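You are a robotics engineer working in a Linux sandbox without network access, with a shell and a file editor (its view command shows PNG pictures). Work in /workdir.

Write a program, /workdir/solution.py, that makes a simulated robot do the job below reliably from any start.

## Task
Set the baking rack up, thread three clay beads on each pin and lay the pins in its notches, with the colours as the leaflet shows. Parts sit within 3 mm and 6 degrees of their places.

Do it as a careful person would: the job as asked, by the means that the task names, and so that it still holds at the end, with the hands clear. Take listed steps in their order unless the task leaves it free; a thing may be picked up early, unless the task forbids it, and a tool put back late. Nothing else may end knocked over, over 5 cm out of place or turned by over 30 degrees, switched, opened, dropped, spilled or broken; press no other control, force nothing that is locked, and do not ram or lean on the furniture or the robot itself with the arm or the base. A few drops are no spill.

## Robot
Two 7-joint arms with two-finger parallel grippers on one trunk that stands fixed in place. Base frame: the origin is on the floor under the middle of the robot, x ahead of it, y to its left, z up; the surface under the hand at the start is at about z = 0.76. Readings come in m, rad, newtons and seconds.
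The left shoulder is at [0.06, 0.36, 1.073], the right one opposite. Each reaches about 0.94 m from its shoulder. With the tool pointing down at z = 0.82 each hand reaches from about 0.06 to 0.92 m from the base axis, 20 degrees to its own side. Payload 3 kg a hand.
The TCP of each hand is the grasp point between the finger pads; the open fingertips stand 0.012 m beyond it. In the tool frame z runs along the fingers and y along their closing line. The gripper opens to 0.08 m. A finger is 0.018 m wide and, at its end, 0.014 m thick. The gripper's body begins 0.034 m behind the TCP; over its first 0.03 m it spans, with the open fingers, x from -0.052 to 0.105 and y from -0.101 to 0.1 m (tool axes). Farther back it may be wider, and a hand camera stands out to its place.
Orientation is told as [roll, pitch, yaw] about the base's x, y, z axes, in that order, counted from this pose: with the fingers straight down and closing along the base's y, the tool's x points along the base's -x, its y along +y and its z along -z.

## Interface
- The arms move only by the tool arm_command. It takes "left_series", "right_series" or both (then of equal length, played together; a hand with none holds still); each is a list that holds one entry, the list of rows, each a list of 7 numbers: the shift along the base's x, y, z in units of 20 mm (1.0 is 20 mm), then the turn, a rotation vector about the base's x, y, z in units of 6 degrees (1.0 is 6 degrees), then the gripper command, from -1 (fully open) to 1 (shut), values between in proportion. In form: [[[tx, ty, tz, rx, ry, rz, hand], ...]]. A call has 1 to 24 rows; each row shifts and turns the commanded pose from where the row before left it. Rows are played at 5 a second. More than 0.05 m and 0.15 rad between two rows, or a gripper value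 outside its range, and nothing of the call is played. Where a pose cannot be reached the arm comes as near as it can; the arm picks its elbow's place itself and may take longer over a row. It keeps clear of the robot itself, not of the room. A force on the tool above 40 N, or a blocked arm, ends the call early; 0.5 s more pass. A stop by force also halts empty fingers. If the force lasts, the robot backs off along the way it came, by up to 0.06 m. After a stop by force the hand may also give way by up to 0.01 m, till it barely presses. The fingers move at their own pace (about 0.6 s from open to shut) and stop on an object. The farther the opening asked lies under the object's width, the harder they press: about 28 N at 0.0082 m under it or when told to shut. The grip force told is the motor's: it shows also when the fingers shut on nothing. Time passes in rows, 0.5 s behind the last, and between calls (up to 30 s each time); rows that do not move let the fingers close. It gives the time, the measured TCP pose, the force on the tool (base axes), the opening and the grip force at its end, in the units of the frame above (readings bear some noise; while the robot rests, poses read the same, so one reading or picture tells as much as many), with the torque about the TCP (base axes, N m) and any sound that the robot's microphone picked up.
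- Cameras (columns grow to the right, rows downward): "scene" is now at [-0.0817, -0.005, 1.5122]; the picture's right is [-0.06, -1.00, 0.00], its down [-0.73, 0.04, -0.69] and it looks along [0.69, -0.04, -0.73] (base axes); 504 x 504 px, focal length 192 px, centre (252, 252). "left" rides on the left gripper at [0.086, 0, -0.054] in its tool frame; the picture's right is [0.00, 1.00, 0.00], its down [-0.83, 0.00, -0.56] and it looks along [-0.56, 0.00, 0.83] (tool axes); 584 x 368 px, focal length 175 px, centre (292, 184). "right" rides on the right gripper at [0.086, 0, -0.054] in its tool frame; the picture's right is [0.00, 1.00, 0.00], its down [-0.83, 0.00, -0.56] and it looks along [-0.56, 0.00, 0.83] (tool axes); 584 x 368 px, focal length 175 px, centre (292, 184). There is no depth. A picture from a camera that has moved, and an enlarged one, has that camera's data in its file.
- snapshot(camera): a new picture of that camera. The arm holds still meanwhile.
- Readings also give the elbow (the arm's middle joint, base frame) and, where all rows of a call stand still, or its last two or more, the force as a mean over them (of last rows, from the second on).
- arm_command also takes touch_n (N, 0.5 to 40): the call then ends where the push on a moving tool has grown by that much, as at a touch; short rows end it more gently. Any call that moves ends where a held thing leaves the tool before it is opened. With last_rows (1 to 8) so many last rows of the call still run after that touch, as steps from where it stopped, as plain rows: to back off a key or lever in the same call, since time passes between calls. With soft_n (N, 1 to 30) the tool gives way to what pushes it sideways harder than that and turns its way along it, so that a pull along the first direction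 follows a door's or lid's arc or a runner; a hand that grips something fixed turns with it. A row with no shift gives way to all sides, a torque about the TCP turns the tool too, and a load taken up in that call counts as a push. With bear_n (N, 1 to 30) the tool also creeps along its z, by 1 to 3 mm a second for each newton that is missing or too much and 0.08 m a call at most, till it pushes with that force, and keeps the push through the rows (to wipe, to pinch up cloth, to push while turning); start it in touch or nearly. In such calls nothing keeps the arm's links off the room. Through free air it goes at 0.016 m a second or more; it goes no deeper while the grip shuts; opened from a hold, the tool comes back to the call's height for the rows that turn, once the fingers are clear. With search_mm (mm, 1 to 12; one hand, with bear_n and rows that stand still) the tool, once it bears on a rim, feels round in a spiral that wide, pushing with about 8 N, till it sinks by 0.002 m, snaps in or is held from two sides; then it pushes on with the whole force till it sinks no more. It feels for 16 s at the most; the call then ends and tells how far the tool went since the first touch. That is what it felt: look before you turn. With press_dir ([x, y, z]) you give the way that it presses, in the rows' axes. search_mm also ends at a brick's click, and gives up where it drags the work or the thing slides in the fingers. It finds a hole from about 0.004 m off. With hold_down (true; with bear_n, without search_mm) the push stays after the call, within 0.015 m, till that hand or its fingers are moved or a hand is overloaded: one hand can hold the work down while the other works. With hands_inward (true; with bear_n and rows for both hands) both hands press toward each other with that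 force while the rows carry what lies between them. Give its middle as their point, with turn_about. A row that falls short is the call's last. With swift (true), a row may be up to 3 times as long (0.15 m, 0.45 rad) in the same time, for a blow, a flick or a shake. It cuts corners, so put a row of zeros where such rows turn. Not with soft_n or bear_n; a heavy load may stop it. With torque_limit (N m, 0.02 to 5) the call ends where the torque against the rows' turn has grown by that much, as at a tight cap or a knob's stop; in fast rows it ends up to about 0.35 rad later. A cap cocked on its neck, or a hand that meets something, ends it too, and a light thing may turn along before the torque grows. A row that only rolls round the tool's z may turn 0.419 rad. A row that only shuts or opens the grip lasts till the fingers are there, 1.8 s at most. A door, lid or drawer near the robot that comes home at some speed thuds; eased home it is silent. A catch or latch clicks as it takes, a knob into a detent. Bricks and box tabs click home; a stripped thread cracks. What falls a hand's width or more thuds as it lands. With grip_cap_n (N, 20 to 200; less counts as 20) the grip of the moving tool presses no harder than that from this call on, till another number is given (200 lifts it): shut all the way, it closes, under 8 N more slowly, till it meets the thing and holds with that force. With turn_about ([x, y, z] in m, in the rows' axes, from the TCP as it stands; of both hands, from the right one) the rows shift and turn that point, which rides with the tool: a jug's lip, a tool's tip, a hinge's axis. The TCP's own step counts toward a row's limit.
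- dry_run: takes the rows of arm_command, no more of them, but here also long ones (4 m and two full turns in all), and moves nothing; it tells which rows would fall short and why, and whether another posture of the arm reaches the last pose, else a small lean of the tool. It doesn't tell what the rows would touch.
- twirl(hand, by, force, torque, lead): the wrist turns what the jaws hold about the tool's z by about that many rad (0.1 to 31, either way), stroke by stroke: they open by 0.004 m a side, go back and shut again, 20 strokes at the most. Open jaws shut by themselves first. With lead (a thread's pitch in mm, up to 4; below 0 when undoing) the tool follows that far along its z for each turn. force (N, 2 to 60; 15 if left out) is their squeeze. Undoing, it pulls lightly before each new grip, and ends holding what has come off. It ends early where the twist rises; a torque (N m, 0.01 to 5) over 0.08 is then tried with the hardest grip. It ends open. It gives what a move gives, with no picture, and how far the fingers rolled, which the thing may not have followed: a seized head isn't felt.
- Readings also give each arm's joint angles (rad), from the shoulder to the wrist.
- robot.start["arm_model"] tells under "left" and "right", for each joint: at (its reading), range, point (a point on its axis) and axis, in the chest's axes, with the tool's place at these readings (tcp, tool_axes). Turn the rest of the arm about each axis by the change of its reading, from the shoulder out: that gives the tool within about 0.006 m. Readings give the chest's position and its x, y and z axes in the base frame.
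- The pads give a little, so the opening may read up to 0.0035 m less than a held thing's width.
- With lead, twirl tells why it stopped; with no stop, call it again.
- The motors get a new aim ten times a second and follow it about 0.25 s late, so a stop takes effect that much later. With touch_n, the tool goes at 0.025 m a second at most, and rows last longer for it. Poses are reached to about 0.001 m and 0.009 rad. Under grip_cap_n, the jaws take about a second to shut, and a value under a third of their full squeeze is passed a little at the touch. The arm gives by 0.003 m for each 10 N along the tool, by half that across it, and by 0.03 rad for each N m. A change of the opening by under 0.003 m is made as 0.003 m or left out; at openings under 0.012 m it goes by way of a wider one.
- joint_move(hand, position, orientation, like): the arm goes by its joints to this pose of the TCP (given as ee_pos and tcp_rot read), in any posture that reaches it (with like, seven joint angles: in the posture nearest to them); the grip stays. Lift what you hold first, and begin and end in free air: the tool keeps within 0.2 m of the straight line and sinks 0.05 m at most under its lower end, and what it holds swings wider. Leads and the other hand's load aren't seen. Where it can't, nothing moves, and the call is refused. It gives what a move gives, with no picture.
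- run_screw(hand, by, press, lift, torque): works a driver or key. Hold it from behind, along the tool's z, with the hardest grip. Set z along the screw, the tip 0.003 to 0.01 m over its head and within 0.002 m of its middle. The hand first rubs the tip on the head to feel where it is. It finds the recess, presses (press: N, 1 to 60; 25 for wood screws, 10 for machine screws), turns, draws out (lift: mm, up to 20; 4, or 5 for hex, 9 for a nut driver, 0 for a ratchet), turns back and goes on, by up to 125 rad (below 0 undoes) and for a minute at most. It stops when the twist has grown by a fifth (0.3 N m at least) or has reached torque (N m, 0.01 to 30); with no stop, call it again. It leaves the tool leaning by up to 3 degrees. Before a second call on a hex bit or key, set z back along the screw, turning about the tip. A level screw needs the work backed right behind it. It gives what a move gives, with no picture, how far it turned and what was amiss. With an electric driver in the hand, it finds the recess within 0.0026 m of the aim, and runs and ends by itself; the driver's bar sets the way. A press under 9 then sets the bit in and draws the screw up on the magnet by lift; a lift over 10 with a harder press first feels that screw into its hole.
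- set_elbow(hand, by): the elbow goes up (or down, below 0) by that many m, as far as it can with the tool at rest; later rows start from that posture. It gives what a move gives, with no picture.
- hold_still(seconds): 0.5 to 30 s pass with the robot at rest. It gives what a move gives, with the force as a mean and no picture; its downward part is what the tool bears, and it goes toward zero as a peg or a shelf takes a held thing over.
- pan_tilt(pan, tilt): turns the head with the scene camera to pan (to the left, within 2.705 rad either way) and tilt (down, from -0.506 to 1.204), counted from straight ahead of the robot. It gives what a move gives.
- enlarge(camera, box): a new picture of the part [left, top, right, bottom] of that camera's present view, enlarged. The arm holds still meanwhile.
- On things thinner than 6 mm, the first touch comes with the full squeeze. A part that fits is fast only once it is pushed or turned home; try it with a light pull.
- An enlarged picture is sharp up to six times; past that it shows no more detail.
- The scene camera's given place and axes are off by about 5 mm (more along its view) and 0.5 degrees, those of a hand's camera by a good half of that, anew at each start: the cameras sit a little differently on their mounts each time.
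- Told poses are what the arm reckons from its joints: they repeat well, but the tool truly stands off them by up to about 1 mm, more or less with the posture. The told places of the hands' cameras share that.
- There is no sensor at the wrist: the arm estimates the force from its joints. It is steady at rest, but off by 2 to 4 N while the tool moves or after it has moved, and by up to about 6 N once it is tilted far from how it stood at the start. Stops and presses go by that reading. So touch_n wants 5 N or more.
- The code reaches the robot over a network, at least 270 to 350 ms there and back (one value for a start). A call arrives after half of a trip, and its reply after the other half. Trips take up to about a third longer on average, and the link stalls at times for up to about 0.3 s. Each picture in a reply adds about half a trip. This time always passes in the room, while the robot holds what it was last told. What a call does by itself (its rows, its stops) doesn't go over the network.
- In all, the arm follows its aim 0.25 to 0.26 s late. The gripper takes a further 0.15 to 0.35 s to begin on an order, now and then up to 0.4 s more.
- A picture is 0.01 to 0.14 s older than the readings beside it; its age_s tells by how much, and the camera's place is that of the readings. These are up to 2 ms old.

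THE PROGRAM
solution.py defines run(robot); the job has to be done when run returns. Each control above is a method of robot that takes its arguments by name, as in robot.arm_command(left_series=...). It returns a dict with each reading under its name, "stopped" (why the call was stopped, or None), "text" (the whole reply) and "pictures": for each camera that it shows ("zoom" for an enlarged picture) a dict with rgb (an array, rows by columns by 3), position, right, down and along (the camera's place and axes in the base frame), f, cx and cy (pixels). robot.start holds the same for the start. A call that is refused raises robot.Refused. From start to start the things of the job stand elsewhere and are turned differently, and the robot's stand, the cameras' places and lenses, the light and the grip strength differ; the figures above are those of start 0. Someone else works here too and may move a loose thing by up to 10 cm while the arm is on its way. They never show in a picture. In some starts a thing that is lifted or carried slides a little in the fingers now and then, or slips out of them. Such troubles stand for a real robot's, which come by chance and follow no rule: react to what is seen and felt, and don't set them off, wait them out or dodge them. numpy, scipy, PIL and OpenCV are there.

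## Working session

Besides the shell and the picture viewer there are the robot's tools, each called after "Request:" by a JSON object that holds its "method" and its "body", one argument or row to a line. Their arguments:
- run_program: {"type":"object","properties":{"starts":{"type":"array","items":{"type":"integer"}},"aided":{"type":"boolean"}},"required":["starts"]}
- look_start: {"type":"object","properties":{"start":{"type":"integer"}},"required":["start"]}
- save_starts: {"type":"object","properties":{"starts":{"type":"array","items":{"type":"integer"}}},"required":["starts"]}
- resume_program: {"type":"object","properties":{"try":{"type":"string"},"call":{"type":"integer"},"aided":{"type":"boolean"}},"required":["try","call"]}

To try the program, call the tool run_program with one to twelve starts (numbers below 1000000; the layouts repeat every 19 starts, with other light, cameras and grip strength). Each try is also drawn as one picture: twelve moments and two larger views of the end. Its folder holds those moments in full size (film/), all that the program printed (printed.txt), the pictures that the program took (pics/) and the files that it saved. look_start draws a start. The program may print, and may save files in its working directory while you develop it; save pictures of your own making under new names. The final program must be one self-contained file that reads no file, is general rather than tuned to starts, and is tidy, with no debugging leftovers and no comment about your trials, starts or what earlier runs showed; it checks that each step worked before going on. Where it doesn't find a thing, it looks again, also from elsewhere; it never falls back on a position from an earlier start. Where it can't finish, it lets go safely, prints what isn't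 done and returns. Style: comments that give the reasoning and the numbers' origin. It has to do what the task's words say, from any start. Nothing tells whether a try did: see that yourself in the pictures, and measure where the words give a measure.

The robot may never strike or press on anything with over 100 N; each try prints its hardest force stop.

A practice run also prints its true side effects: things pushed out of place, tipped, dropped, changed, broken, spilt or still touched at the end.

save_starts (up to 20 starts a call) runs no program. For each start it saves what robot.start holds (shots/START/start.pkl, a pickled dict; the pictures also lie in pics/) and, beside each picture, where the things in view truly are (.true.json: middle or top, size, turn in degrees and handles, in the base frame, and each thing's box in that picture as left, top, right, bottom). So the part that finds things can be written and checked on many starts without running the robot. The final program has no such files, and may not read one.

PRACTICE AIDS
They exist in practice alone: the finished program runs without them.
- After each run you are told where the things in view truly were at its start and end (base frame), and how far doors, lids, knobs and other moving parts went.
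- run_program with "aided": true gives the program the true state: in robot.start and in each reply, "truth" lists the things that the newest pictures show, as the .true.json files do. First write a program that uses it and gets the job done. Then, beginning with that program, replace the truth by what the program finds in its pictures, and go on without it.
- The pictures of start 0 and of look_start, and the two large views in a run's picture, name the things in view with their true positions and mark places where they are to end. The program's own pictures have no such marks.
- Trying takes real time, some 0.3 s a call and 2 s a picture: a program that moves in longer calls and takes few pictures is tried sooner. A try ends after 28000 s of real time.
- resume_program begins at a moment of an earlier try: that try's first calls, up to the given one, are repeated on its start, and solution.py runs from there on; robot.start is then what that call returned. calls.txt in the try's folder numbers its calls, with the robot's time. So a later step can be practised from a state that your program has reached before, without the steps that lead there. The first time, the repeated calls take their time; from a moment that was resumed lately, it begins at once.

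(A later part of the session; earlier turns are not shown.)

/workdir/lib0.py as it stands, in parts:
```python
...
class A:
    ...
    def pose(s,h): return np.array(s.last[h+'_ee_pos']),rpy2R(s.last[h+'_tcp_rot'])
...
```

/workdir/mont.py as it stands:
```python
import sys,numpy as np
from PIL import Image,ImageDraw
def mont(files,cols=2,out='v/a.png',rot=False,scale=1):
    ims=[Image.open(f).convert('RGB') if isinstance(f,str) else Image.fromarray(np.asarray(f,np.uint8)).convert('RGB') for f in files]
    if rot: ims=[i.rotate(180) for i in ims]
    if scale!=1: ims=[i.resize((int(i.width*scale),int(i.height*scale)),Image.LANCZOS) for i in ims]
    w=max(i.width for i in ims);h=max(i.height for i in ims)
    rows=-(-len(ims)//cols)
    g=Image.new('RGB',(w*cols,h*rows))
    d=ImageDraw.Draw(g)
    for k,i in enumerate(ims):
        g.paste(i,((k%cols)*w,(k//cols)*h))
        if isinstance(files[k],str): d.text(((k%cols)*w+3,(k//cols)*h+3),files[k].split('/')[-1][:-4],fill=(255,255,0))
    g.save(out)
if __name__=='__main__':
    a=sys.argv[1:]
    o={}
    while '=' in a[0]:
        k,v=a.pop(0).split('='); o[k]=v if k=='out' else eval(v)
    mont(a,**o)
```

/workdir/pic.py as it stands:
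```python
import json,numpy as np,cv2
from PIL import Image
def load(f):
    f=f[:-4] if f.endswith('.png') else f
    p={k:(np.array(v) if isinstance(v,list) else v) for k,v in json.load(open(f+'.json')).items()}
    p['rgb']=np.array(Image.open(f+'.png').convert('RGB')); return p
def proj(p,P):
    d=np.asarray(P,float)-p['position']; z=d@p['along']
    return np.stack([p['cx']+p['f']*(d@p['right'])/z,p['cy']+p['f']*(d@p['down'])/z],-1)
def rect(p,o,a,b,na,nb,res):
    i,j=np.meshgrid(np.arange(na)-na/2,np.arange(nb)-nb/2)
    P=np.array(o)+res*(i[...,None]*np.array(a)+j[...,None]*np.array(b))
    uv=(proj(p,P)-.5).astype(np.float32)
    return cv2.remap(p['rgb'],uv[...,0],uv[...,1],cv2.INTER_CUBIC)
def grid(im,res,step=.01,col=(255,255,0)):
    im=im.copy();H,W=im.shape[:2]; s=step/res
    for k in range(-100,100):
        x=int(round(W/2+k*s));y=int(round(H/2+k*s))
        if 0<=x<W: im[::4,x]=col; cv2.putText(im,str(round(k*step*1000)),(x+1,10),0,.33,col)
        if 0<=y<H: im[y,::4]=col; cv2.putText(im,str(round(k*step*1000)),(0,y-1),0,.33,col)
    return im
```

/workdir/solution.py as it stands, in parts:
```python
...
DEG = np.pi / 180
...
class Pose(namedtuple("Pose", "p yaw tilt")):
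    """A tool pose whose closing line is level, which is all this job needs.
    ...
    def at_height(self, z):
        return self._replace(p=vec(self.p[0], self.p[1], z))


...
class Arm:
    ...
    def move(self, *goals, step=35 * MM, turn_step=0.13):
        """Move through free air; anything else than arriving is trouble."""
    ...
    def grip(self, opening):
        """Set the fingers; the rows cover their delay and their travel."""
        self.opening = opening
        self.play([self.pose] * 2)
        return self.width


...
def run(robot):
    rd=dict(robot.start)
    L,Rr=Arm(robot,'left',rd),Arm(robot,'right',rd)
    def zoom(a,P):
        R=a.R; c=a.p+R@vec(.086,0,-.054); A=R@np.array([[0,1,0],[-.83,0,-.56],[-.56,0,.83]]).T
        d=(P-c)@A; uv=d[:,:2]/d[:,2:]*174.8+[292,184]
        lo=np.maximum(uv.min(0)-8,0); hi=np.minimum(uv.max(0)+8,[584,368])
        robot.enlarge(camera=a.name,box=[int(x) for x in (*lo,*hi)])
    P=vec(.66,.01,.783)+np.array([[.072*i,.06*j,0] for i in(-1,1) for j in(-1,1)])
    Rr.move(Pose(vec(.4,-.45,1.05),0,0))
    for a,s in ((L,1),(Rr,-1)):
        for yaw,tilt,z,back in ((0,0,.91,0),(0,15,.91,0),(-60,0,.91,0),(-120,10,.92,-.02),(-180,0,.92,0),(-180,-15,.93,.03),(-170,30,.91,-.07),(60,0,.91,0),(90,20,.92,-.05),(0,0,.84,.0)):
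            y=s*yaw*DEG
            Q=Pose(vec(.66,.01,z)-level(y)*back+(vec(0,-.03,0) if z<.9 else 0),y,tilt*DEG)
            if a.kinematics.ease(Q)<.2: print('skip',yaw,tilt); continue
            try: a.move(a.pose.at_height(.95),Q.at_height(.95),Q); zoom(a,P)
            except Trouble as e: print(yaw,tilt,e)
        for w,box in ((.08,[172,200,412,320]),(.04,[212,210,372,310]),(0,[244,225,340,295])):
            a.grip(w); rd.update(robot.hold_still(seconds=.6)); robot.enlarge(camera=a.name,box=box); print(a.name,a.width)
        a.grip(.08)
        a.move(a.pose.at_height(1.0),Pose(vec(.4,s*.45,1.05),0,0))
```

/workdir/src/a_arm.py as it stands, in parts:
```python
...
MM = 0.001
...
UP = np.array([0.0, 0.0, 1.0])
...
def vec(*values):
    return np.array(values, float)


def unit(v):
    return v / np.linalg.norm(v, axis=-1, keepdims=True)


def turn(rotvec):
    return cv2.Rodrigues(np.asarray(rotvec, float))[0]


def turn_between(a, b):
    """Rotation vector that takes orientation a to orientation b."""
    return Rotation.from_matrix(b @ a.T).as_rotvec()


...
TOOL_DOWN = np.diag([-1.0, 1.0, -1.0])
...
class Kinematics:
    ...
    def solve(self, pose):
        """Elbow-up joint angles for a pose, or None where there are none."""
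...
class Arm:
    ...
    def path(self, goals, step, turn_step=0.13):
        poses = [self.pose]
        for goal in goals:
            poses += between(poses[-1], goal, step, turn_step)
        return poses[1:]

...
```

```bash
cd /workdir; cat > src/b_cam.py <<'E'


# ---------------------------------------------------------------------------
# Pictures and edge fitting
# ---------------------------------------------------------------------------

class Frame(namedtuple("Frame", "origin yaw")):
    """A level frame on the desk: u to the right, v away from the front, w up."""

    @property
    def R(self):
        return turn(UP * self.yaw)

    def at(self, *local):
        """Base-frame place of local coordinates, given as an array or as u, v, w."""
        return self.origin + np.asarray(local[0] if len(local) == 1 else local, float) @ self.R.T

    def local(self, points):
        return (points - self.origin) @ self.R

    def nudged(self, x):
        return Frame(self.origin + x[:3], self.yaw + x[3])


# Points of a model's edges as a picture shows them: their pixels, the pixel
# direction across the edge, the pixels to a metre there, and whether the
# channel rises (1) or falls (-1) across the edge, or does either (0).
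Edges = namedtuple("Edges", "channel pixels across scale sign")


class View(namedtuple("View", "rgb position axes f centre")):
    """A picture with its pinhole camera; the axes are right, down and along."""

    @classmethod
    def of(cls, picture):
        axes = np.array([picture[k] for k in ("right", "down", "along")], float)
        return cls(np.asarray(picture["rgb"], np.float32), np.array(picture["position"], float),
                   axes, float(picture["f"]), vec(picture["cx"], picture["cy"]))

    def corrected(self, error):
        """The view with its camera shifted and turned in its own axes."""
        return self._replace(position=self.position + error[:3] @ self.axes,
                             axes=turn(error[3:]) @ self.axes)

    @property
    def size(self):
        return vec(self.rgb.shape[1], self.rgb.shape[0])

    @property
    def brightness(self):
        """Logarithmic, so that contrasts do not depend on the light."""
        return np.log(self.rgb.mean(2) + 12)

    def depth(self, points):
        return np.maximum((points - self.position) @ self.axes[2], 1 * MM)

    def project(self, points):
        flat = (points - self.position) @ self.axes[:2].T
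        return self.centre + self.f * flat / self.depth(points)[..., None]

    def ray(self, pixel):
        return unit(np.r_[(pixel - self.centre) / self.f, 1] @ self.axes)

    def on_plane(self, pixel, point, normal=UP):
        ray = self.ray(pixel)
        return self.position + ray * ((point - self.position) @ normal) / (ray @ normal)

    def shows(self, points, margin=2):
        pixels = self.project(points)
        return ((pixels > margin) & (pixels < self.size - margin)).all(-1)

    def edges(self, channel, points, outward, sign=0, along=None):
        """Edges at points; outward leads across them, along (if given) follows them."""
        pixels = self.project(points)
        across = self.project(points + 0.1 * MM * outward) - pixels
        if along is not None:
            normal = (self.project(points + 0.1 * MM * along) - pixels)[:, ::-1] * vec(1, -1)
            across = normal * np.where((normal * across).sum(1) < 0, -1, 1)[:, None]
        return Edges(channel, pixels, unit(across + 1e-12), self.f / self.depth(points),
                     np.broadcast_to(sign, len(points)))


def sample(image, pixels):
    """Interpolated values at pixels; NaN outside the picture."""
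    flat = (pixels.reshape(-1, pixels.shape[-2], 2) - 0.5).astype(np.float32)
    values = cv2.remap(image, flat[..., 0], flat[..., 1], cv2.INTER_LINEAR,
                       borderMode=cv2.BORDER_CONSTANT, borderValue=(np.nan,) * 4)
    return values.reshape(pixels.shape[:-1] + image.shape[2:])


def blur(image, sigma):
    return cv2.GaussianBlur(image, (0, 0), sigma)


def outline(corners, spacing, trim=0.1):
    """Points, outward normals and directions along a level anticlockwise polygon."""
    parts = []
    for a, b in zip(corners, np.roll(corners, -1, 0)):
        shares = np.linspace(trim, 1 - trim, max(3, int(np.linalg.norm(b - a) / spacing)))
        along = np.tile(unit(b - a), (len(shares), 1))
        parts.append(np.stack([a + shares[:, None] * (b - a), np.cross(along, UP), along]))
    return np.concatenate(parts, 1)


def rectangle(u, v, w, half_u, half_v):
    return vec(u, v, w) + vec([-1, -1, 0], [1, -1, 0], [1, 1, 0], [-1, 1, 0]) * vec(half_u, half_v, 0)


def seek(edges, reach, step):
    """Pixel offset and contrast of the best edge within reach (m) across each point."""
    span = np.maximum(reach * edges.scale, 2.0)
    shares = np.linspace(-1, 1, 25)
    line = edges.pixels[:, None] + (span[:, None] * shares)[..., None] * edges.across[:, None]
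    gap = np.maximum(span / 12, 1.2)[:, None, None] * edges.across[:, None]
    beside = 1.5 * edges.across[:, None, ::-1] * vec(1, -1)
    rise = sum(sample(edges.channel, line + gap + k * beside) - sample(edges.channel, line - gap + k * beside)
               for k in (-1, 0, 1)) / 3
    rise = np.nan_to_num(np.where(edges.sign[:, None] == 0, np.abs(rise), edges.sign[:, None] * rise))
    peak = (rise[:, 1:-1] >= rise[:, :-2]) & (rise[:, 1:-1] >= rise[:, 2:])
    best = (np.where(peak, rise[:, 1:-1], 0) * np.exp(-shares[1:-1] ** 2)).argmax(1)
    rows = np.arange(len(best))
    before, top, after = (rise[rows, best + k] for k in range(3))
    fine = np.clip((before - after) / np.minimum(2 * (before - 2 * top + after), -1e-9), -0.5, 0.5)
    return (best + fine - 11) / 12 * span, np.clip(top / step, 0, 1) * peak[rows, best]


def fit_edges(model, spread, reaches, step=0.12, start=None):
    """Fit parameters so that the model's edges lie on those in the pictures.

    model maps parameters to a list of Edges; spread is how far each parameter
    is expected to lie from 0.  Edges are sought within each reach in turn, and
    count fully from a contrast of step on.  Returns the parameters and, for
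    each Edges, which of its points were met by an edge.
    """
    spread = np.asarray(spread, float)
    x = np.zeros(len(spread)) if start is None else np.array(start, float)

    def pixels(at):
        return np.concatenate([e.pixels for e in model(at)])

    for reach in reaches:
        edges = model(x)
        offset, contrast = np.concatenate([seek(e, reach, step) for e in edges], 1)
        here, across, scale = (np.concatenate([getattr(e, k) for e in edges])
                               for k in ("pixels", "across", "scale"))
        J = np.stack([((pixels(x + 1e-3 * d) - here) * across).sum(1) * 1e3 for d in np.diag(spread)], 1)
        noise = np.maximum(reach * scale / 4, 0.5)
        change = np.zeros(len(x))
        for _ in range(6):
            miss = (offset - J @ change) / noise
            weight = (contrast / noise / (1 + miss ** 2)) ** 2
            change = np.linalg.solve(J.T @ (J * weight[:, None]) + np.eye(len(x)),
                                     J.T @ (weight * offset) - x / spread)
        x = x + change * spread
    met = (np.abs(miss) < 2) & (contrast > 0.4)
    return x, np.split(met, np.cumsum([len(e.pixels) for e in edges])[:-1])
E
cat > dev.py <<'E'
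import json,glob,pickle,time,sys,os
from PIL import Image
for f in sorted(glob.glob('/workdir/src/[a-y]_*.py')): exec(compile(open(f).read(),f,'exec'))
from mont import mont
from pic import load
np.set_printoptions(suppress=True,linewidth=170)
def V(f): return View.of(load(f))
def draw(view,edges,met=None,k=1):
    im=cv2.resize(view.rgb.astype(np.uint8),None,fx=k,fy=k,interpolation=cv2.INTER_CUBIC)
    for i,e in enumerate(edges):
        px=e.pixels if hasattr(e,'pixels') else e
        for j,p in enumerate(px):
            c=(0,255,0) if met is None or met[i][j] else (255,0,255)
            x,y=np.floor(p*k).astype(int)
            if 0<=x<im.shape[1] and 0<=y<im.shape[0]: im[y:y+1+(k>1),x:x+1+(k>1)]=c
    return im
E
cat > t_cal.py <<'E'
from dev import *
out={}
for run in sorted(glob.glob('runs/011_*')):
  F=sorted(glob.glob(run+'/pics/*zoom.png'))
  for h,FF in (('L',F[:13]),('R',F[13:])):
    views=[V(f) for f in FF[:10]]; ch=[blur(v.brightness,.8) for v in views]
    def model(x):
        fr=Frame(vec(.66,.01,.783),-np.pi/2).nudged(x[6:10])
        O=outline(rectangle(0,0,0,.06,.072),.005)
        S=np.concatenate([outline(rectangle(s*(.038+x[11]),0,0,.003+x[12],.061+x[13]),.005,.2) for s in(-1,1)],1)
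        A=np.concatenate([O,S],1); sg=np.r_[-np.ones(O.shape[1]),np.ones(S.shape[1])]
        return [v.corrected(x[:6])._replace(f=v.f*(1+x[10])).edges(c,fr.at(A[0]),A[1]@fr.R.T,sg,A[2]@fr.R.T) for v,c in zip(views,ch)]
    sp=[.004]*3+[.01]*3+[.002]*3+[.005,.01,.001,.001,.001]
    x,met=fit_edges(model,sp,[.008,.006,.004,.003,.002,.0015,.001,.001])
    print(run[-7:],h,'cam',(x[:3]*1e3).round(2),np.degrees(x[3:6]).round(2),'base',(x[6:9]*1e3).round(2),np.degrees(x[9]).round(2),'f',x[10].round(4),'slot',(x[11:]*1e3).round(2),np.mean(np.concatenate(met)).round(2))
    E=model(x)
    per=[]
    for i in range(10):
        y,_=fit_edges(lambda y:[model(x+np.r_[np.zeros(6),y,np.zeros(4)])[i]],[.002]*3+[.01],[.002,.001,.001]); per.append(np.r_[y[:3]*1e3,np.degrees(y[3])])
    print('   per view sd',np.std(per,0).round(2))
    out[run,h]=(x,FF[10:])
pickle.dump(out,open('cal.pkl','wb'))
mont([draw(views[i].corrected(x[:6]),[E[i]],[met[i]]) for i in (0,3,6,9)])
E
python3 t_cal.py
```

```text
start20 L cam [-0.56  2.44  3.64] [-0.67  0.19 -0.03] base [0.31 0.41 0.8 ] -0.04 f -0.0085 slot [ 0.49  0.3  -0.16] 0.96
   per view sd [0.34 0.17 0.16 0.04]
start20 R cam [-0.04  1.85  3.72] [ 0.01 -0.27 -0.1 ] base [ 0.13 -2.3  -1.21] -0.16 f 0.0044 slot [ 0.54  0.05 -0.24] 0.92
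   per view sd [0.15 0.18 0.18 0.04]
start39 L cam [-2.02  0.51  1.26] [-0.2   0.12 -0.17] base [-0.5  -0.6   0.47] -0.52 f -0.0048 slot [ 0.58  0.33 -0.09] 0.95
   per view sd [0.27 0.1  0.16 0.03]
start39 R cam [-0.55  0.06  0.67] [-0.39 -0.11  0.01] base [ 1.   -0.37 -0.59] -0.18 f -0.0076 slot [ 0.51  0.29 -0.28] 0.95
   per view sd [0.27 0.13 0.25 0.02]
```

View /workdir/v/a.png

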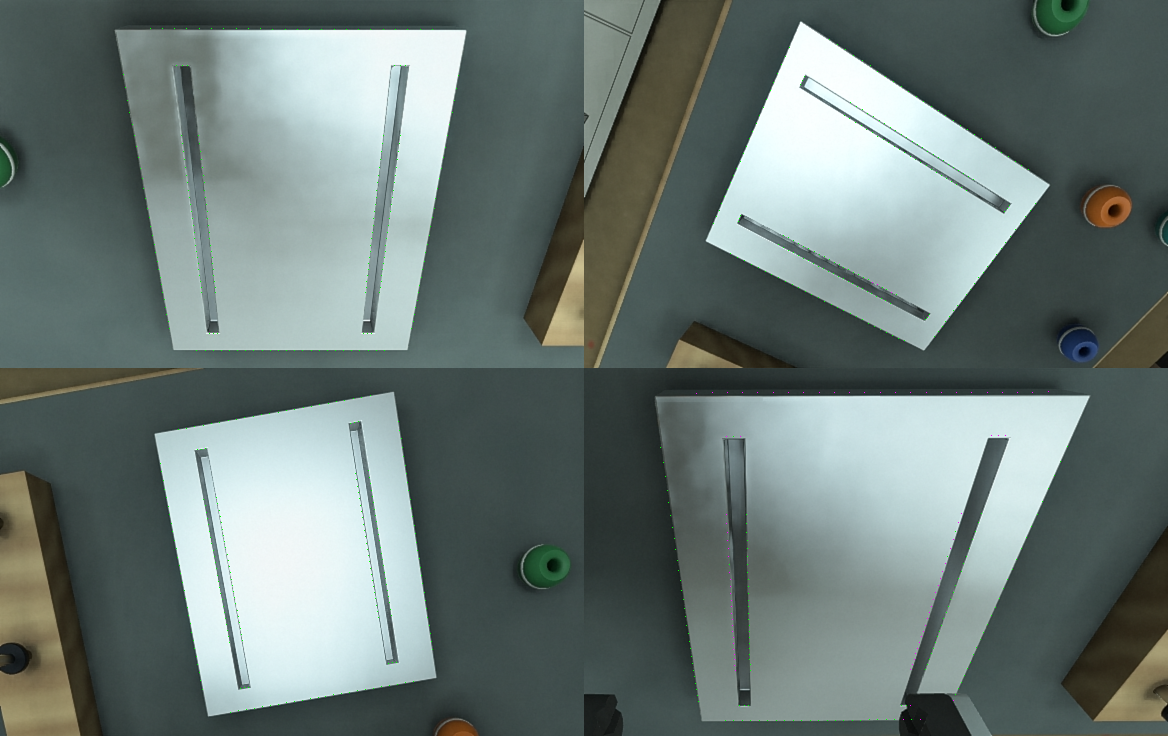

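```bash
cd /workdir; cat > t_fing.py <<'E'
from dev import *
out=pickle.load(open('cal.pkl','rb'))
MOUNT=vec(.086,0,-.054); a=np.radians(34.1); AX=np.array([[0,1,0],[-np.cos(a),0,-np.sin(a)],[-np.sin(a),0,np.cos(a)]])
def intool(v): return v._replace(position=MOUNT,axes=AX)
def pads(v,ch,w,g):
    xn,xf,zt,zb,t,t2=g
    P=[];O=[];T=[];S=[]
    k=np.linspace(.12,.88,14)[:,None]
    for s in(-1,1):
        y=s*(w/2+t); yi=s*(w/2+.002); y2=s*(w/2+t2)
        for a,b,o in (((xn,y,zt),(xn,y,zb),(0,s,0)),((xn,y,zt),(xf,y2,zt),(0,s,0)),((xn,y,zb),(xn,yi,zb),(0,0,1)),((xf,y2,zt),(xf,yi,zt),(-1,0,0))):
            a,b=vec(*a),vec(*b); P.append(a+k*(b-a)); O.append(np.tile(o,(14,1))); T.append(np.tile(unit(b-a),(14,1)))
    return v.edges(ch,np.concatenate(P),np.concatenate(O),1,np.concatenate(T))
g0=vec(.0088,-.0088,-.0056,.0122,.0076,.0076)
ims=[]
for (run,h),(x,FF) in out.items():
    vs=[intool(V(f)).corrected(x[:6]) for f in FF]; vs=[v._replace(f=v.f*(1+x[10])) for v in vs]; ch=[blur(v.brightness,.8) for v in vs]
    m=lambda y:[pads(v.corrected(vec(y[6],0,0,0,0,y[7])),c,w,g0+y[:6]) for v,c,w in zip(vs,ch,(.08,.04,0))]
    y,met=fit_edges(m,[.002]*7+[.01],[.003,.002,.001,.001,.0005,.0005])
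    print(run,h,((g0+y[:6])*1e3).round(2),(y[6]*1e3).round(2),np.degrees(y[7]).round(2),[k.mean().round(2) for k in met])
    E=m(y); ims=[draw(v,[e],[k]) for v,e,k in zip(vs,E,met)]
mont(ims,cols=3)
p=load('shots/1/pics/000_left'); print(p['position'],p['along'],p['down'])
E
python3 t_fing.py
```

```text
runs/011_start20 L [ 9.58 -9.18 -5.51  8.29  8.11  7.96] 0.15 0.09 [np.float64(1.0), np.float64(0.75), np.float64(0.75)]
runs/011_start20 R [11.04 -7.69 -5.89  7.99  8.11  8.03] 0.2 0.16 [np.float64(1.0), np.float64(0.75), np.float64(0.74)]
runs/011_start39 L [10.6  -8.54 -5.45  8.14  8.1   7.99] -0.35 0.11 [np.float64(0.88), np.float64(0.75), np.float64(0.77)]
runs/011_start39 R [ 9.94 -9.   -5.25  8.49  8.09  8.05] -0.21 -0.02 [np.float64(1.0), np.float64(0.74), np.float64(0.75)]
[0.4325 0.187  1.1298] [ 0.5609 -0.0002 -0.8278] [ 0.8278 -0.0015  0.5609]
```

View /workdir/v/a.png

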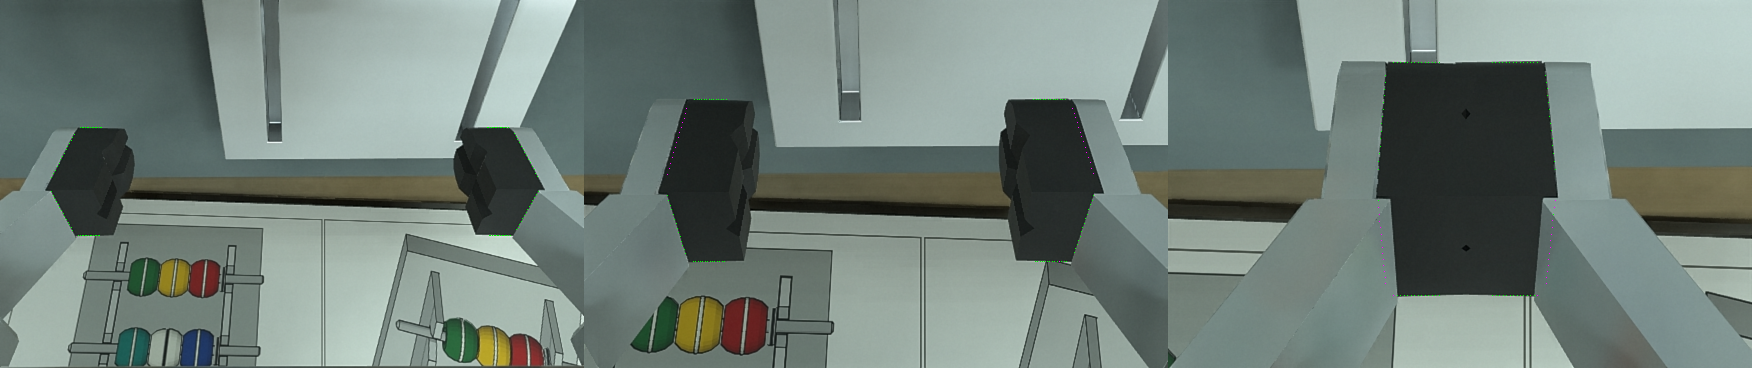

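```bash
cd /workdir; python3 - <<'E'
s=open('src/b_cam.py').read()
s=s.replace('''        """Logarithmic, so that contrasts do not depend on the light."""
        return np.log(self.rgb.mean(2) + 12)''','''        """Relative to the whole picture, so that contrasts do not depend on the light."""
        return blur(self.rgb.mean(2) / np.float32(self.rgb.mean() + 10), 0.8)''')
open('src/b_cam.py','w').write(s)
E
cat > t_fing.py <<'E'
from dev import *
out=pickle.load(open('cal.pkl','rb'))
MOUNT=vec(.086,0,-.054); a=np.radians(34.1); AX=np.array([[0,1,0],[-np.cos(a),0,-np.sin(a)],[-np.sin(a),0,np.cos(a)]])
def intool(v): return v._replace(position=MOUNT,axes=AX)
def pads(v,ch,w,g):
    xn,xf,zt,zb,ta,tb,tc,td=g
    P=[];O=[];T=[];S=[]
    k=np.linspace(.12,.88,14)[:,None]
    for s in(-1,1):
        Y=lambda t:s*(w/2+t)
        for a,b,o in (((xn,Y(ta),zt),(xn,Y(tb),zb),(0,s,0)),((xn,Y(tc),zt),(xf,Y(td),zt),(0,s,0)),((xn,Y(tb),zb),(xn,Y(.002),zb),(0,0,1)),((xf,Y(td),zt),(xf,Y(.002),zt),(-1,0,0))):
            a,b=vec(*a),vec(*b); P.append(a+k*(b-a)); O.append(np.tile(o,(14,1))); T.append(np.tile(unit(b-a),(14,1)))
    return v.edges(ch,np.concatenate(P),np.concatenate(O),1,np.concatenate(T))
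g0=vec(.0095,-.009,-.0056,.009,.0088,.0086,.0078,.0078)
C=[]
for (run,h),(x,FF) in out.items():
    F=sorted(glob.glob(run+'/pics/*zoom.png')); F=F[:10] if h=='L' else F[13:23]
    bv=[V(f) for f in F]; fv=[intool(V(f)) for f in FF]
    C.append((x,bv,[v.brightness for v in bv],fv,[v.brightness for v in fv]))
O=outline(rectangle(0,0,0,.06,.072),.01)
def model(y):
    E=[]; z=y[8:11]
    S=np.concatenate([outline(rectangle(s*(.0385+z[0]),0,0,.0032+z[1],.0608+z[2]),.01,.2) for s in(-1,1)],1)
    A=np.concatenate([O,S],1); sg=np.r_[-np.ones(O.shape[1]),np.ones(S.shape[1])]
    for i,(x0,bv,bc,fv,fc) in enumerate(C):
        x=y[11+11*i:22+11*i]; fr=Frame(vec(.66,.01,.783),-np.pi/2).nudged(x[6:10])
        cor=lambda v:v.corrected(x[:6])._replace(f=v.f*(1+x[10]))
        E+=[cor(v).edges(c,fr.at(A[0]),A[1]@fr.R.T,sg,A[2]@fr.R.T) for v,c in zip(bv,bc)]
        E+=[pads(cor(v),c,w,g0+y[:8]) for v,c,w in zip(fv,fc,(.08,.04,0))]
    return E
for fs in (.01,1e-6):
    st=np.r_[np.zeros(11),np.concatenate([np.r_[c[0][:10],0] for c in C])]
    y,met=fit_edges(model,[.002]*8+[.001]*3+([.004]*3+[.01]*3+[.002]*3+[.01,fs])*4,[.002,.002,.001,.001,.0007],start=st)
    print('pad',((g0+y[:8])*1e3).round(2),'slot',(y[8:11]*1e3).round(2),np.concatenate(met).mean())
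    for i in range(4):
        x=y[11+11*i:22+11*i]; print('cam',(x[:3]*1e3).round(2),np.degrees(x[3:6]).round(2),'base',(x[6:9]*1e3).round(2),np.degrees(x[9]).round(2),'f',x[10].round(4))
        _,_,_,fv,fc=C[i]
        z,m=fit_edges(lambda z:[pads(v.corrected(z),c,w,g0+y[:8]) for v,c,w in zip(fv,fc,(.08,.04,0))],[.003]*3+[.005]*3,[.006,.004,.002,.001,.0005,.0005])
        print('   fingers only',(z[:3]*1e3).round(2),np.degrees(z[3:]).round(2),np.concatenate(m).mean().round(2))
E
python3 t_fing.py
```

```text
pad [10.1  -6.19 -6.79  8.34  8.1   8.15  6.77  6.75] slot [0.02 0.09 0.07] 0.9036744505494505
cam [-0.29  1.72  3.36] [-0.48  0.25  0.03] base [0.31 0.42 0.71] 0.01 f -0.0075
   fingers only [-0.38  1.31  2.91] [-0.22  0.2   0.06] 0.83
cam [0.36 2.88 5.01] [-0.28 -0.19 -0.02] base [ 0.14 -2.29 -1.29] -0.13 f -0.0033
   fingers only [0.38 2.54 4.89] [-0.05 -0.16  0.01] 0.83
cam [-2.73  0.79  1.3 ] [-0.26 -0.1   0.02] base [-0.5  -0.59  0.52] -0.24 f -0.005
   fingers only [-2.95  0.67  0.95] [-0.17 -0.19  0.1 ] 0.83
cam [-0.92 -0.01  0.4 ] [-0.36 -0.2   0.01] base [ 1.01 -0.35 -0.61] -0.16 f -0.007
   fingers only [-0.77 -0.19 -0.13] [-0.24 -0.12 -0.01] 0.83
pad [10.8  -5.49 -7.09  8.06  8.12  8.13  6.77  6.75] slot [-0.02  0.09  0.06] 0.9064217032967034
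cam [-0.3   1.08  2.18] [-0.34  0.25  0.04] base [0.31 0.45 0.47] 0.02 f -0.0
   fingers only [-0.39  0.77  2.32] [-0.14  0.2   0.06] 0.83
cam [0.34 2.16 4.23] [-0.07 -0.19 -0.01] base [ 0.13 -2.28 -1.18] -0.12 f 0.0
   fingers only [0.39 2.   4.29] [ 0.03 -0.16  0.01] 0.83
cam [-2.75  0.1   0.37] [-0.08 -0.11  0.03] base [-0.49 -0.6   0.56] -0.22 f -0.0
   fingers only [-2.95  0.12  0.36] [-0.09 -0.19  0.1 ] 0.83
cam [-0.93 -0.63 -0.75] [-0.23 -0.2   0.02] base [ 1.03 -0.34 -0.9 ] -0.14 f 0.0
   fingers only [-0.77 -0.72 -0.73] [-0.18 -0.12 -0.01] 0.83
```

```bash
cd /workdir; cat > t_m.py <<'E'
from dev import *
a=np.radians(34.1); AX=np.array([[0,1,0],[-np.cos(a),0,-np.sin(a)],[-np.sin(a),0,np.cos(a)]])
def mount(s,h):
    d=pickle.load(open(f'shots/{s}/start.pkl','rb')); v=View.of(d['pictures'][h])
    R=Rotation.from_euler('xyz',d[h+'_tcp_rot']).as_matrix()@TOOL_DOWN
    return (v.position-d[h+'_ee_pos'])@R, v.axes@R
if __name__=='__main__':
  M=[]
  for s in list(range(23))+[24,30,32,38]:
    for h in('left','right'):
        p,A=mount(s,h); M.append(np.r_[p*1e3,np.degrees(turn_between(AX,A))])
  print(np.mean(M,0).round(2),np.std(M,0).round(2)); print(np.round(M[:6],2)); print(np.round(M[40:42],2))
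E
python3 t_m.py
```

```text
[ 86.19  -0.09 -54.45   0.1   -0.01  -0.01] [0.66 0.81 0.65 0.06 0.05 0.05]
[[ 86.69  -0.47 -55.27   0.03  -0.06   0.02]
 [ 86.4    1.29 -54.     0.03  -0.07   0.  ]
 [ 85.91   0.43 -55.23   0.14  -0.05   0.01]
 [ 85.8   -1.6  -53.8    0.12  -0.08   0.03]
 [ 86.3   -0.72 -54.3    0.07   0.04  -0.03]
 [ 86.4    1.6  -54.     0.07   0.03  -0.11]]
[[ 85.7    0.4  -55.3    0.05   0.05   0.02]
 [ 85.8   -1.77 -53.8    0.01   0.05   0.05]]
```

Request:
{"method": "save_starts", "body": {
  "starts": [39]
}}

```text
shots/39: start.pkl, pics/000_scene.true.json, pics/000_right.true.json, pics/000_left.true.json
```

```bash
cd /workdir; python3 - <<'E'
from t_m import *
for s in (1,20,39,0,19,38):
    d=pickle.load(open(f'shots/{s}/start.pkl','rb'))
    print(s,[(d[h+'_ee_pos'],(mount(s,h)[0]*1e3).round(1)) for h in('left','right')])
E
cat > rec.py <<'E'

import pickle as _pk, traceback as _tb
_job=run
class _Rec:
    def __init__(s,r):
        s._r=r; s.start=r.start; s.Refused=r.Refused; s.log=[]; s._add('start',{},r.start)
    def _add(s,name,kw,rep):
        o={k:v for k,v in rep.items() if k!='pictures'}
        o['pictures']={c:{k:v for k,v in p.items() if k!='rgb'} for c,p in rep.get('pictures',{}).items()}
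        s.log.append((name,kw,o))
    def __getattr__(s,n):
        def f(**kw):
            rep=getattr(s._r,n)(**kw); s._add(n,kw,rep); return rep
        return f
def run(robot):
    r=_Rec(robot)
    try: _job(r)
    except Exception: print(_tb.format_exc())
    finally: _pk.dump(r.log,open('log.pkl','wb'))
E
python3 - <<'E'
s=open('/workdir/solution.py').read()+open('/workdir/rec.py').read()
s=s.replace("""        a.grip(.08)
""","""        a.grip(.08)
        if s==1:
            for g in(0,1):
                a.move(a.pose.at_height(1.0),Pose(vec(.70+.0*g,-.03,.95),0,-20*DEG)); a.move(Pose(vec(.76,-.075,.87),0,-35*DEG))
                robot.enlarge(camera='left',box=[210,60,390,200] if g else [150,20,450,240]); a.move(Pose(vec(.70,-.03,.95),0,-20*DEG))
""").replace("a.move(a.pose.at_height(1.0),Pose(vec(.70+.0*g,-.03,.95),0,-20*DEG)); a.move(Pose(vec(.76,-.075,.87),0,-35*DEG))","a.move(a.pose.at_height(1.0),Pose(vec(.70,-.03,.95),0,-20*DEG)); a.move(Pose(vec(.76,-.06,.90),0,-35*DEG))").replace("Rr.move(Pose(vec(.4,-.45,1.05),0,0))","Rr.move(Pose(vec(.4,-.5,1.05),0,0))")
open('/workdir/solution.py','w').write(s)
E
```

```text
1 [([0.5183, 0.1864, 1.0744], array([ 85.9,   0.4, -55.2])), ([0.6091, -0.1913, 1.107], array([ 85.8,  -1.6, -53.8]))]
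20 [([0.5352, 0.2276, 1.0365], array([ 85.7,   0.4, -55.3])), ([0.607, -0.2729, 1.0994], array([ 85.8,  -1.8, -53.8]))]
39 [([0.5492, 0.2341, 1.0291], array([ 86.2,  -0.2, -55.1])), ([0.4824, -0.2173, 1.0182], array([ 85.6,   0.6, -54. ]))]
0 [([0.5549, 0.2192, 1.0506], array([ 86.7,  -0.5, -55.3])), ([0.493, -0.1508, 1.0154], array([ 86.4,   1.3, -54. ]))]
19 [([0.5008, 0.2752, 1.0463], array([ 87.1,  -0.3, -55.3])), ([0.5717, -0.1675, 1.099], array([ 86.2,   1.7, -53.8]))]
38 [([0.6379, 0.2504, 1.0262], array([ 85.6,   0.3, -55.3])), ([0.6371, -0.1956, 1.0999], array([ 86.6,  -1.5, -54.1]))]
```

Request:
{"method": "run_program", "body": {
  "starts": [20,6,15],
  "aided": true
}}

```text
start 20: the program ran to its end; ended at 132 s after 73 calls; force stops 0; side effects: none; picture: runs/013_start20/film.png
truly, at the start (base frame, m): notched rack side middle [0.635, 0.265, 0.797], turned -90.0 degrees; notched rack side middle [0.635, 0.225, 0.797], turned -90.0 degrees; bead pin middle [0.57, 0.15, 0.835], turned -90.0 degrees; clay bead middle [0.448, -0.086, 0.77], turned 68.0 degrees; clay bead middle [0.583, -0.247, 0.779], turned -13.0 degrees; clay bead middle [0.553, -0.056, 0.779], turned 36.0 degrees; bead pin middle [0.635, 0.15, 0.835], turned -90.0 degrees; clay bead middle [0.506, 0.018, 0.779], turned -9.0 degrees; clay bead middle [0.509, -0.236, 0.779], turned 46.0 degrees; clay bead middle [0.508, -0.068, 0.779], turned -38.0 degrees; bead pin middle [0.7, 0.15, 0.835], turned -90.0 degrees; clay bead middle [0.776, -0.299, 0.77], turned -49.0 degrees; clay bead middle [0.631, -0.224, 0.779], turned -76.0 degrees; clay bead middle [0.635, -0.113, 0.779], turned 73.0 degrees; bead board middle [0.62, 0.01, 0.775], turned -90.0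 degrees; baking rack base middle [0.66, 0.01, 0.776], turned -90.0 degrees
truly, at the end (base frame, m): notched rack side middle [0.635, 0.265, 0.797], turned -90.0 degrees; notched rack side middle [0.635, 0.225, 0.797], turned -90.0 degrees; bead pin middle [0.57, 0.15, 0.835], turned -90.0 degrees; clay bead middle [0.448, -0.086, 0.77], turned 68.0 degrees; clay bead middle [0.583, -0.247, 0.779], turned -13.0 degrees; clay bead middle [0.553, -0.056, 0.779], turned 36.0 degrees; bead pin middle [0.635, 0.15, 0.835], turned -90.0 degrees; clay bead middle [0.506, 0.018, 0.779], turned -9.0 degrees; clay bead middle [0.509, -0.236, 0.779], turned 46.0 degrees; clay bead middle [0.508, -0.068, 0.779], turned -38.0 degrees; bead pin middle [0.7, 0.15, 0.835], turned -90.0 degrees; clay bead middle [0.776, -0.299, 0.77], turned -49.0 degrees; clay bead middle [0.631, -0.224, 0.779], turned -76.0 degrees; clay bead middle [0.635, -0.113, 0.779], turned 73.0 degrees
left 0.0799
left 0.04
left 0.0
right 0.0799
right 0.04
right 0.0

start 6: the program ran to its end; ended at 137 s after 73 calls; force stops 0; side effects: none; picture: runs/013_start6/film.png
truly, at the start (base frame, m): notched rack side middle [0.635, 0.265, 0.797], turned -90.0 degrees; notched rack side middle [0.635, 0.225, 0.797], turned -90.0 degrees; bead pin middle [0.57, 0.15, 0.835], turned -90.0 degrees; clay bead middle [0.476, 0.161, 0.779], turned 31.0 degrees; clay bead middle [0.574, -0.258, 0.779], turned 33.0 degrees; clay bead middle [0.672, -0.231, 0.779], turned 146.0 degrees; bead pin middle [0.635, 0.15, 0.835], turned -90.0 degrees; clay bead middle [0.596, -0.168, 0.779], turned 29.0 degrees; clay bead middle [0.785, -0.236, 0.77], turned 87.0 degrees; clay bead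 middle [0.57, -0.112, 0.779], turned -110.0 degrees; bead pin middle [0.7, 0.15, 0.835], turned -90.0 degrees; clay bead middle [0.508, -0.014, 0.779], turned -55.0 degrees; clay bead middle [0.691, -0.326, 0.77], turned -26.0 degrees; clay bead middle [0.484, -0.084, 0.779], turned -111.0 degrees; baking rack base middle [0.66, 0.01, 0.776], turned -90.0 degrees; bead board middle [0.62, 0.01, 0.775], turned -90.0 degrees
truly, at the end (base frame, m): notched rack side middle [0.635, 0.265, 0.797], turned -90.0 degrees; notched rack side middle [0.635, 0.225, 0.797], turned -90.0 degrees; bead pin middle [0.57, 0.15, 0.835], turned -90.0 degrees; clay bead middle [0.476, 0.161, 0.779], turned 31.0 degrees; clay bead middle [0.574, -0.258, 0.779], turned 33.0 degrees; clay bead middle [0.672, -0.231, 0.779], turned 146.0 degrees; bead pin middle [0.635, 0.15, 0.835], turned -90.0 degrees; clay bead middle [0.596, -0.168, 0.779], turned 29.0 degrees; clay bead middle [0.785, -0.236, 0.77], turned 87.0 degrees; clay bead middle [0.57, -0.112, 0.779], turned -110.0 degrees; bead pin middle [0.7, 0.15, 0.835], turned -90.0 degrees; clay bead middle [0.508, -0.014, 0.779], turned -55.0 degrees; clay bead middle [0.691, -0.326, 0.77], turned -26.0 degrees; clay bead middle [0.484, -0.084, 0.779], turned -111.0 degrees
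left 0.0801
left 0.04
left 0.0
right 0.0801
right 0.04
right 0.0

start 15: the program ran to its end; ended at 132 s after 73 calls; force stops 0; side effects: none; picture: runs/013_start15/film.png
truly, at the start (base frame, m): notched rack side middle [0.635, 0.265, 0.797], turned -90.0 degrees; notched rack side middle [0.635, 0.225, 0.797], turned -90.0 degrees; bead pin middle [0.57, 0.15, 0.835], turned -90.0 degrees; clay bead middle [0.509, 0.039, 0.779], turned 156.0 degrees; clay bead middle [0.635, -0.218, 0.779], turned -15.0 degrees; clay bead middle [0.716, -0.265, 0.779], turned 29.0 degrees; bead pin middle [0.635, 0.15, 0.835], turned -90.0 degrees; clay bead middle [0.458, -0.155, 0.77], turned 7.0 degrees; clay bead middle [0.51, -0.275, 0.779], turned -24.0 degrees; clay bead middle [0.455, -0.276, 0.77], turned 91.0 degrees; bead pin middle [0.7, 0.15, 0.835], turned -90.0 degrees; clay bead middle [0.705, -0.203, 0.779], turned 61.0 degrees; clay bead middle [0.657, -0.107, 0.779], turned 172.0 degrees; clay bead middle [0.576, -0.098, 0.779], turned -43.0 degrees; bead board middle [0.62, 0.01, 0.775], turned -90.0 degrees; baking rack base middle [0.66, 0.01, 0.776], turned -90.0 degrees
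truly, at the end (base frame, m): notched rack side middle [0.635, 0.265, 0.797], turned -90.0 degrees; notched rack side middle [0.635, 0.225, 0.797], turned -90.0 degrees; bead pin middle [0.57, 0.15, 0.835], turned -90.0 degrees; clay bead middle [0.509, 0.039, 0.779], turned 156.0 degrees; clay bead middle [0.635, -0.218, 0.779], turned -15.0 degrees; clay bead middle [0.716, -0.265, 0.779], turned 29.0 degrees; bead pin middle [0.635, 0.15, 0.835], turned -90.0 degrees; clay bead middle [0.458, -0.155, 0.77], turned 7.0 degrees; clay bead middle [0.51, -0.275, 0.779], turned -24.0 degrees; clay bead middle [0.455, -0.276, 0.77], turned 91.0 degrees; bead pin middle [0.7, 0.15, 0.835], turned -90.0 degrees; clay bead middle [0.705, -0.203, 0.779], turned 61.0 degrees; clay bead middle [0.657, -0.107, 0.779], turned 172.0 degrees; clay bead middle [0.576, -0.098, 0.779], turned -43.0 degrees
left 0.0799
left 0.04
left 0.0
right 0.0799
right 0.04
right 0.0
```

```bash
cd /workdir; cat >> dev.py <<'E'
def replay(run):
    """list of (call index, name, kw, reply with pictures loaded) for the calls with pictures"""
    f=glob.glob(run+'/**/log.pkl',recursive=True)[0]; log=pickle.load(open(f,'rb'))
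    files=sorted(glob.glob(run+'/pics/*.json')); files=[x for x in files if not x.endswith('true.json') and '/000_' not in x]
    files.sort(key=lambda x:int(os.path.basename(x).split('_')[0]))
    k=0; out=[]; rd={}
    for i,(n,kw,r) in enumerate(log):
        rd.update(r); r=dict(rd); 
        if i==0:
            for c,p in r['pictures'].items(): p['file']=run+'/pics/000_'+c+'.png'
        else:
            for c,p in r['pictures'].items():
                p['file']=files[k][:-5]+'.png'; k+=1
        out.append((i,n,kw,r))
    assert k==len(files),(k,len(files))
    return out
def rgb(p): return np.array(Image.open(p['file']).convert('RGB'))
def tool(r,h): return np.array(r[h+'_ee_pos']),Rotation.from_euler('xyz',r[h+'_tcp_rot']).as_matrix()@TOOL_DOWN
E
cat > t_m2.py <<'E'
from dev import *
from t_m import AX
for run in ['runs/013_start20','runs/013_start6']:
  for h in ('left','right'):
    M=[]
    for i,n,kw,r in replay(run):
        if n=='enlarge' and kw['camera']==h:
            p=r['pictures']['zoom']; t,R=tool(r,h); A=np.array([p[k] for k in('right','down','along')])
            M.append(np.r_[(p['position']-t)@R*1e3,np.degrees(turn_between(AX,A@R))])
    print(run,h); print(np.round(M[:10],1).T)
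print(p,kw,r.keys())
E
python3 t_m2.py
```

```text
runs/013_start20 left
[[ 85.8  85.8  86.4  87.   87.   86.7  87.5  85.9  86.4  85.9]
 [  0.5   0.7   0.4   0.   -0.6  -0.7  -0.7  -0.2  -0.2  -0.3]
 [-55.4 -55.2 -55.1 -55.4 -55.5 -55.4 -54.9 -55.4 -55.1 -54.6]
 [  0.1   0.1   0.1   0.2   0.1   0.1   0.2  -0.    0.2   0.1]
 [  0.    0.1   0.   -0.   -0.1  -0.1  -0.   -0.   -0.   -0. ]
 [  0.   -0.    0.    0.1  -0.   -0.   -0.   -0.1  -0.1   0. ]]
runs/013_start20 right
[[ 86.1  85.9  87.2  88.3  86.6  86.9  86.8  85.2  84.6  86.7]
 [ -1.8  -1.8  -0.7   0.4   2.1   1.6   1.7  -0.3   0.1  -0.9]
 [-53.6 -53.5 -53.9 -53.4 -53.1 -53.1 -53.2 -53.8 -54.7 -53.4]
 [  0.    0.1   0.    0.1   0.2   0.2   0.2   0.2   0.1   0.1]
 [ -0.    0.1  -0.1  -0.1  -0.    0.1  -0.1   0.    0.1   0. ]
 [  0.   -0.   -0.1  -0.1  -0.2  -0.   -0.   -0.    0.1  -0. ]]
runs/013_start6 left
[[ 87.2  87.1  87.3  86.4  85.5  85.4  86.3  86.3  85.7  86.6]
 [  0.2  -0.2   0.   -0.2  -0.1   0.   -0.5   0.4   0.4   0.4]
 [-54.1 -55.  -53.6 -54.2 -55.3 -54.6 -55.1 -55.2 -54.8 -54.8]
 [  0.1   0.2   0.2   0.1   0.    0.    0.1   0.2   0.1   0.1]
 [  0.   -0.   -0.    0.    0.    0.1   0.1   0.    0.1   0. ]
 [ -0.1  -0.1  -0.   -0.    0.1  -0.    0.   -0.   -0.   -0.1]]
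runs/013_start6 right
[[ 85.5  85.2  85.   86.1  86.9  87.   86.4  86.6  86.8  85.7]
 [  0.6   0.8   0.1  -1.1  -0.5  -0.9  -0.9   1.    0.8   0.9]
 [-53.6 -53.9 -54.  -54.  -53.8 -54.4 -52.8 -53.5 -53.  -53.2]
 [  0.2   0.1   0.2   0.2   0.1  -0.    0.1   0.1   0.2   0.1]
 [ -0.   -0.    0.1   0.1   0.1   0.1   0.    0.    0.    0. ]
 [ -0.1  -0.2  -0.1  -0.1  -0.1  -0.   -0.   -0.1   0.1  -0. ]]
{'position': array([ 0.5757, -0.0201,  0.8945]), 'right': array([0.0027, 1.    , 0.0026]), 'down': array([ 0.8267, -0.0037,  0.5626]), 'along': array([ 0.5626,  0.0006, -0.8267]), 'f': 918.7, 'cx': 292.0, 'cy': -215.5, 'age_s': 0.025, 'file': 'runs/013_start6/pics/091_zoom.png'} {'right_series': [[[0.0, 0.0, 1.6000000000000014, 0.0, 0.0, 0.0, -1.0], [0.0, 0.0, 1.6000000000000014, 0.0, 0.0, 0.0, -1.0], [0.0, 0.0, 1.5999999999999959, 0.0, 0.0, 0.0, -1.0], [0.0, 0.0, 1.6000000000000014, 0.0, 0.0, 0.0, -1.0], [0.0, 0.0, 1.6000000000000014, 0.0, 0.0, 0.0, -1.0], [-0.8666666666666656, -1.4333333333333333, 0.16666666666667052, 0.0, 0.0, 0.0, -1.0], [-0.8666666666666656, -1.4333333333333336, 0.1666666666666594, 0.0, 0.0, 0.0, -1.0], [-0.8666666666666711, -1.4333333333333336, 0.16666666666667052, 0.0, 0.0, 0.0, -1.0], [-0.8666666666666656, -1.4333333333333322, 0.16666666666667052, 0.0, 0.0, 0.0, -1.0], [-0.8666666666666656, -1.4333333333333336, 0.1666666666666594, 0.0, 0.0, 0.0, -1.0], [-0.8666666666666656, -1.4333333333333336, 0.16666666666667052, 0.0, 0.0, 0.0, -1.0], [-0.8666666666666656, -1.4333333333333322, 0.16666666666667052, 0.0, 0.0, 0.0, -1.0], [-0.8666666666666656, -1.4333333333333336, 0.1666666666666594, 0.0, 0.0, 0.0, -1.0], [-0.8666666666666711, -1.4333333333333351, 0.16666666666667052, 0.0, 0.0, 0.0, -1.0], [-0.8666666666666656, -1.4333333333333336, 0.16666666666667052, 0.0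, 0.0, 0.0, -1.0], [-0.8666666666666656, -1.433333333333331, 0.1666666666666594, 0.0, 0.0, 0.0, -1.0], [-0.8666666666666684, -1.4333333333333365, 0.16666666666667052, 0.0, 0.0, 0.0, -1.0], [-0.8666666666666656, -1.433333333333331, 0.16666666666667052, 0.0, 0.0, 0.0, -1.0], [-0.8666666666666684, -1.4333333333333336, 0.1666666666666594, 0.0, 0.0, 0.0, -1.0], [-0.8666666666666656, -1.4333333333333336, 0.16666666666667052, 0.0, 0.0, 0.0, -1.0]]]} dict_keys(['stopped', 'text', 'time_s', 'left_ee_pos', 'left_tcp_rot', 'left_wrist_force', 'left_wrist_torque', 'left_gripper_width', 'left_gripper_force', 'left_joint angles', 'left_elbow', 'right_ee_pos', 'right_tcp_rot', 'right_wrist_force', 'right_wrist_torque', 'right_gripper_width', 'right_gripper_force', 'right_joint angles', 'right_elbow', 'chest position', 'chest axes', 'head pan, tilt', 'truth', 'arm_model', 'pictures', "right joints allow a turn about the tool's z of", "left joints allow a turn about the tool's z of", '2.69 times; it has an f, cx and cy of its own', '2.85 times; it has an f, cx and cy of its own', '2.19 times; it has an f, cx and cy of its own', '2.24 times; it has an f, cx and cy of its own', '2.77 times; it has an f, cx and cy of its own', '3.02 times; it has an f, cx and cy of its own', '2.47 times; it has an f, cx and cy of its own', '3.17 times; it has an f, cx and cy of its own', '2.13 times; it has an f, cx and cy of its own', 'left_mean force', 'right_mean force', '2.43 times; it has an f, cx and cy of its own', '3.65 times; it has an f, cx and cy of its own', '5.26 times; it has an f, cx and cy of its own', '1.67 times; it has an f, cx and cy of its own', '2.63 times; it has an f, cx and cy of its own', '2.20 times; it has an f, cx and cy of its own', '2.26 times; it has an f, cx and cy of its own',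 '2.75 times; it has an f, cx and cy of its own', '2.99 times; it has an f, cx and cy of its own', '3.14 times; it has an f, cx and cy of its own'])
```

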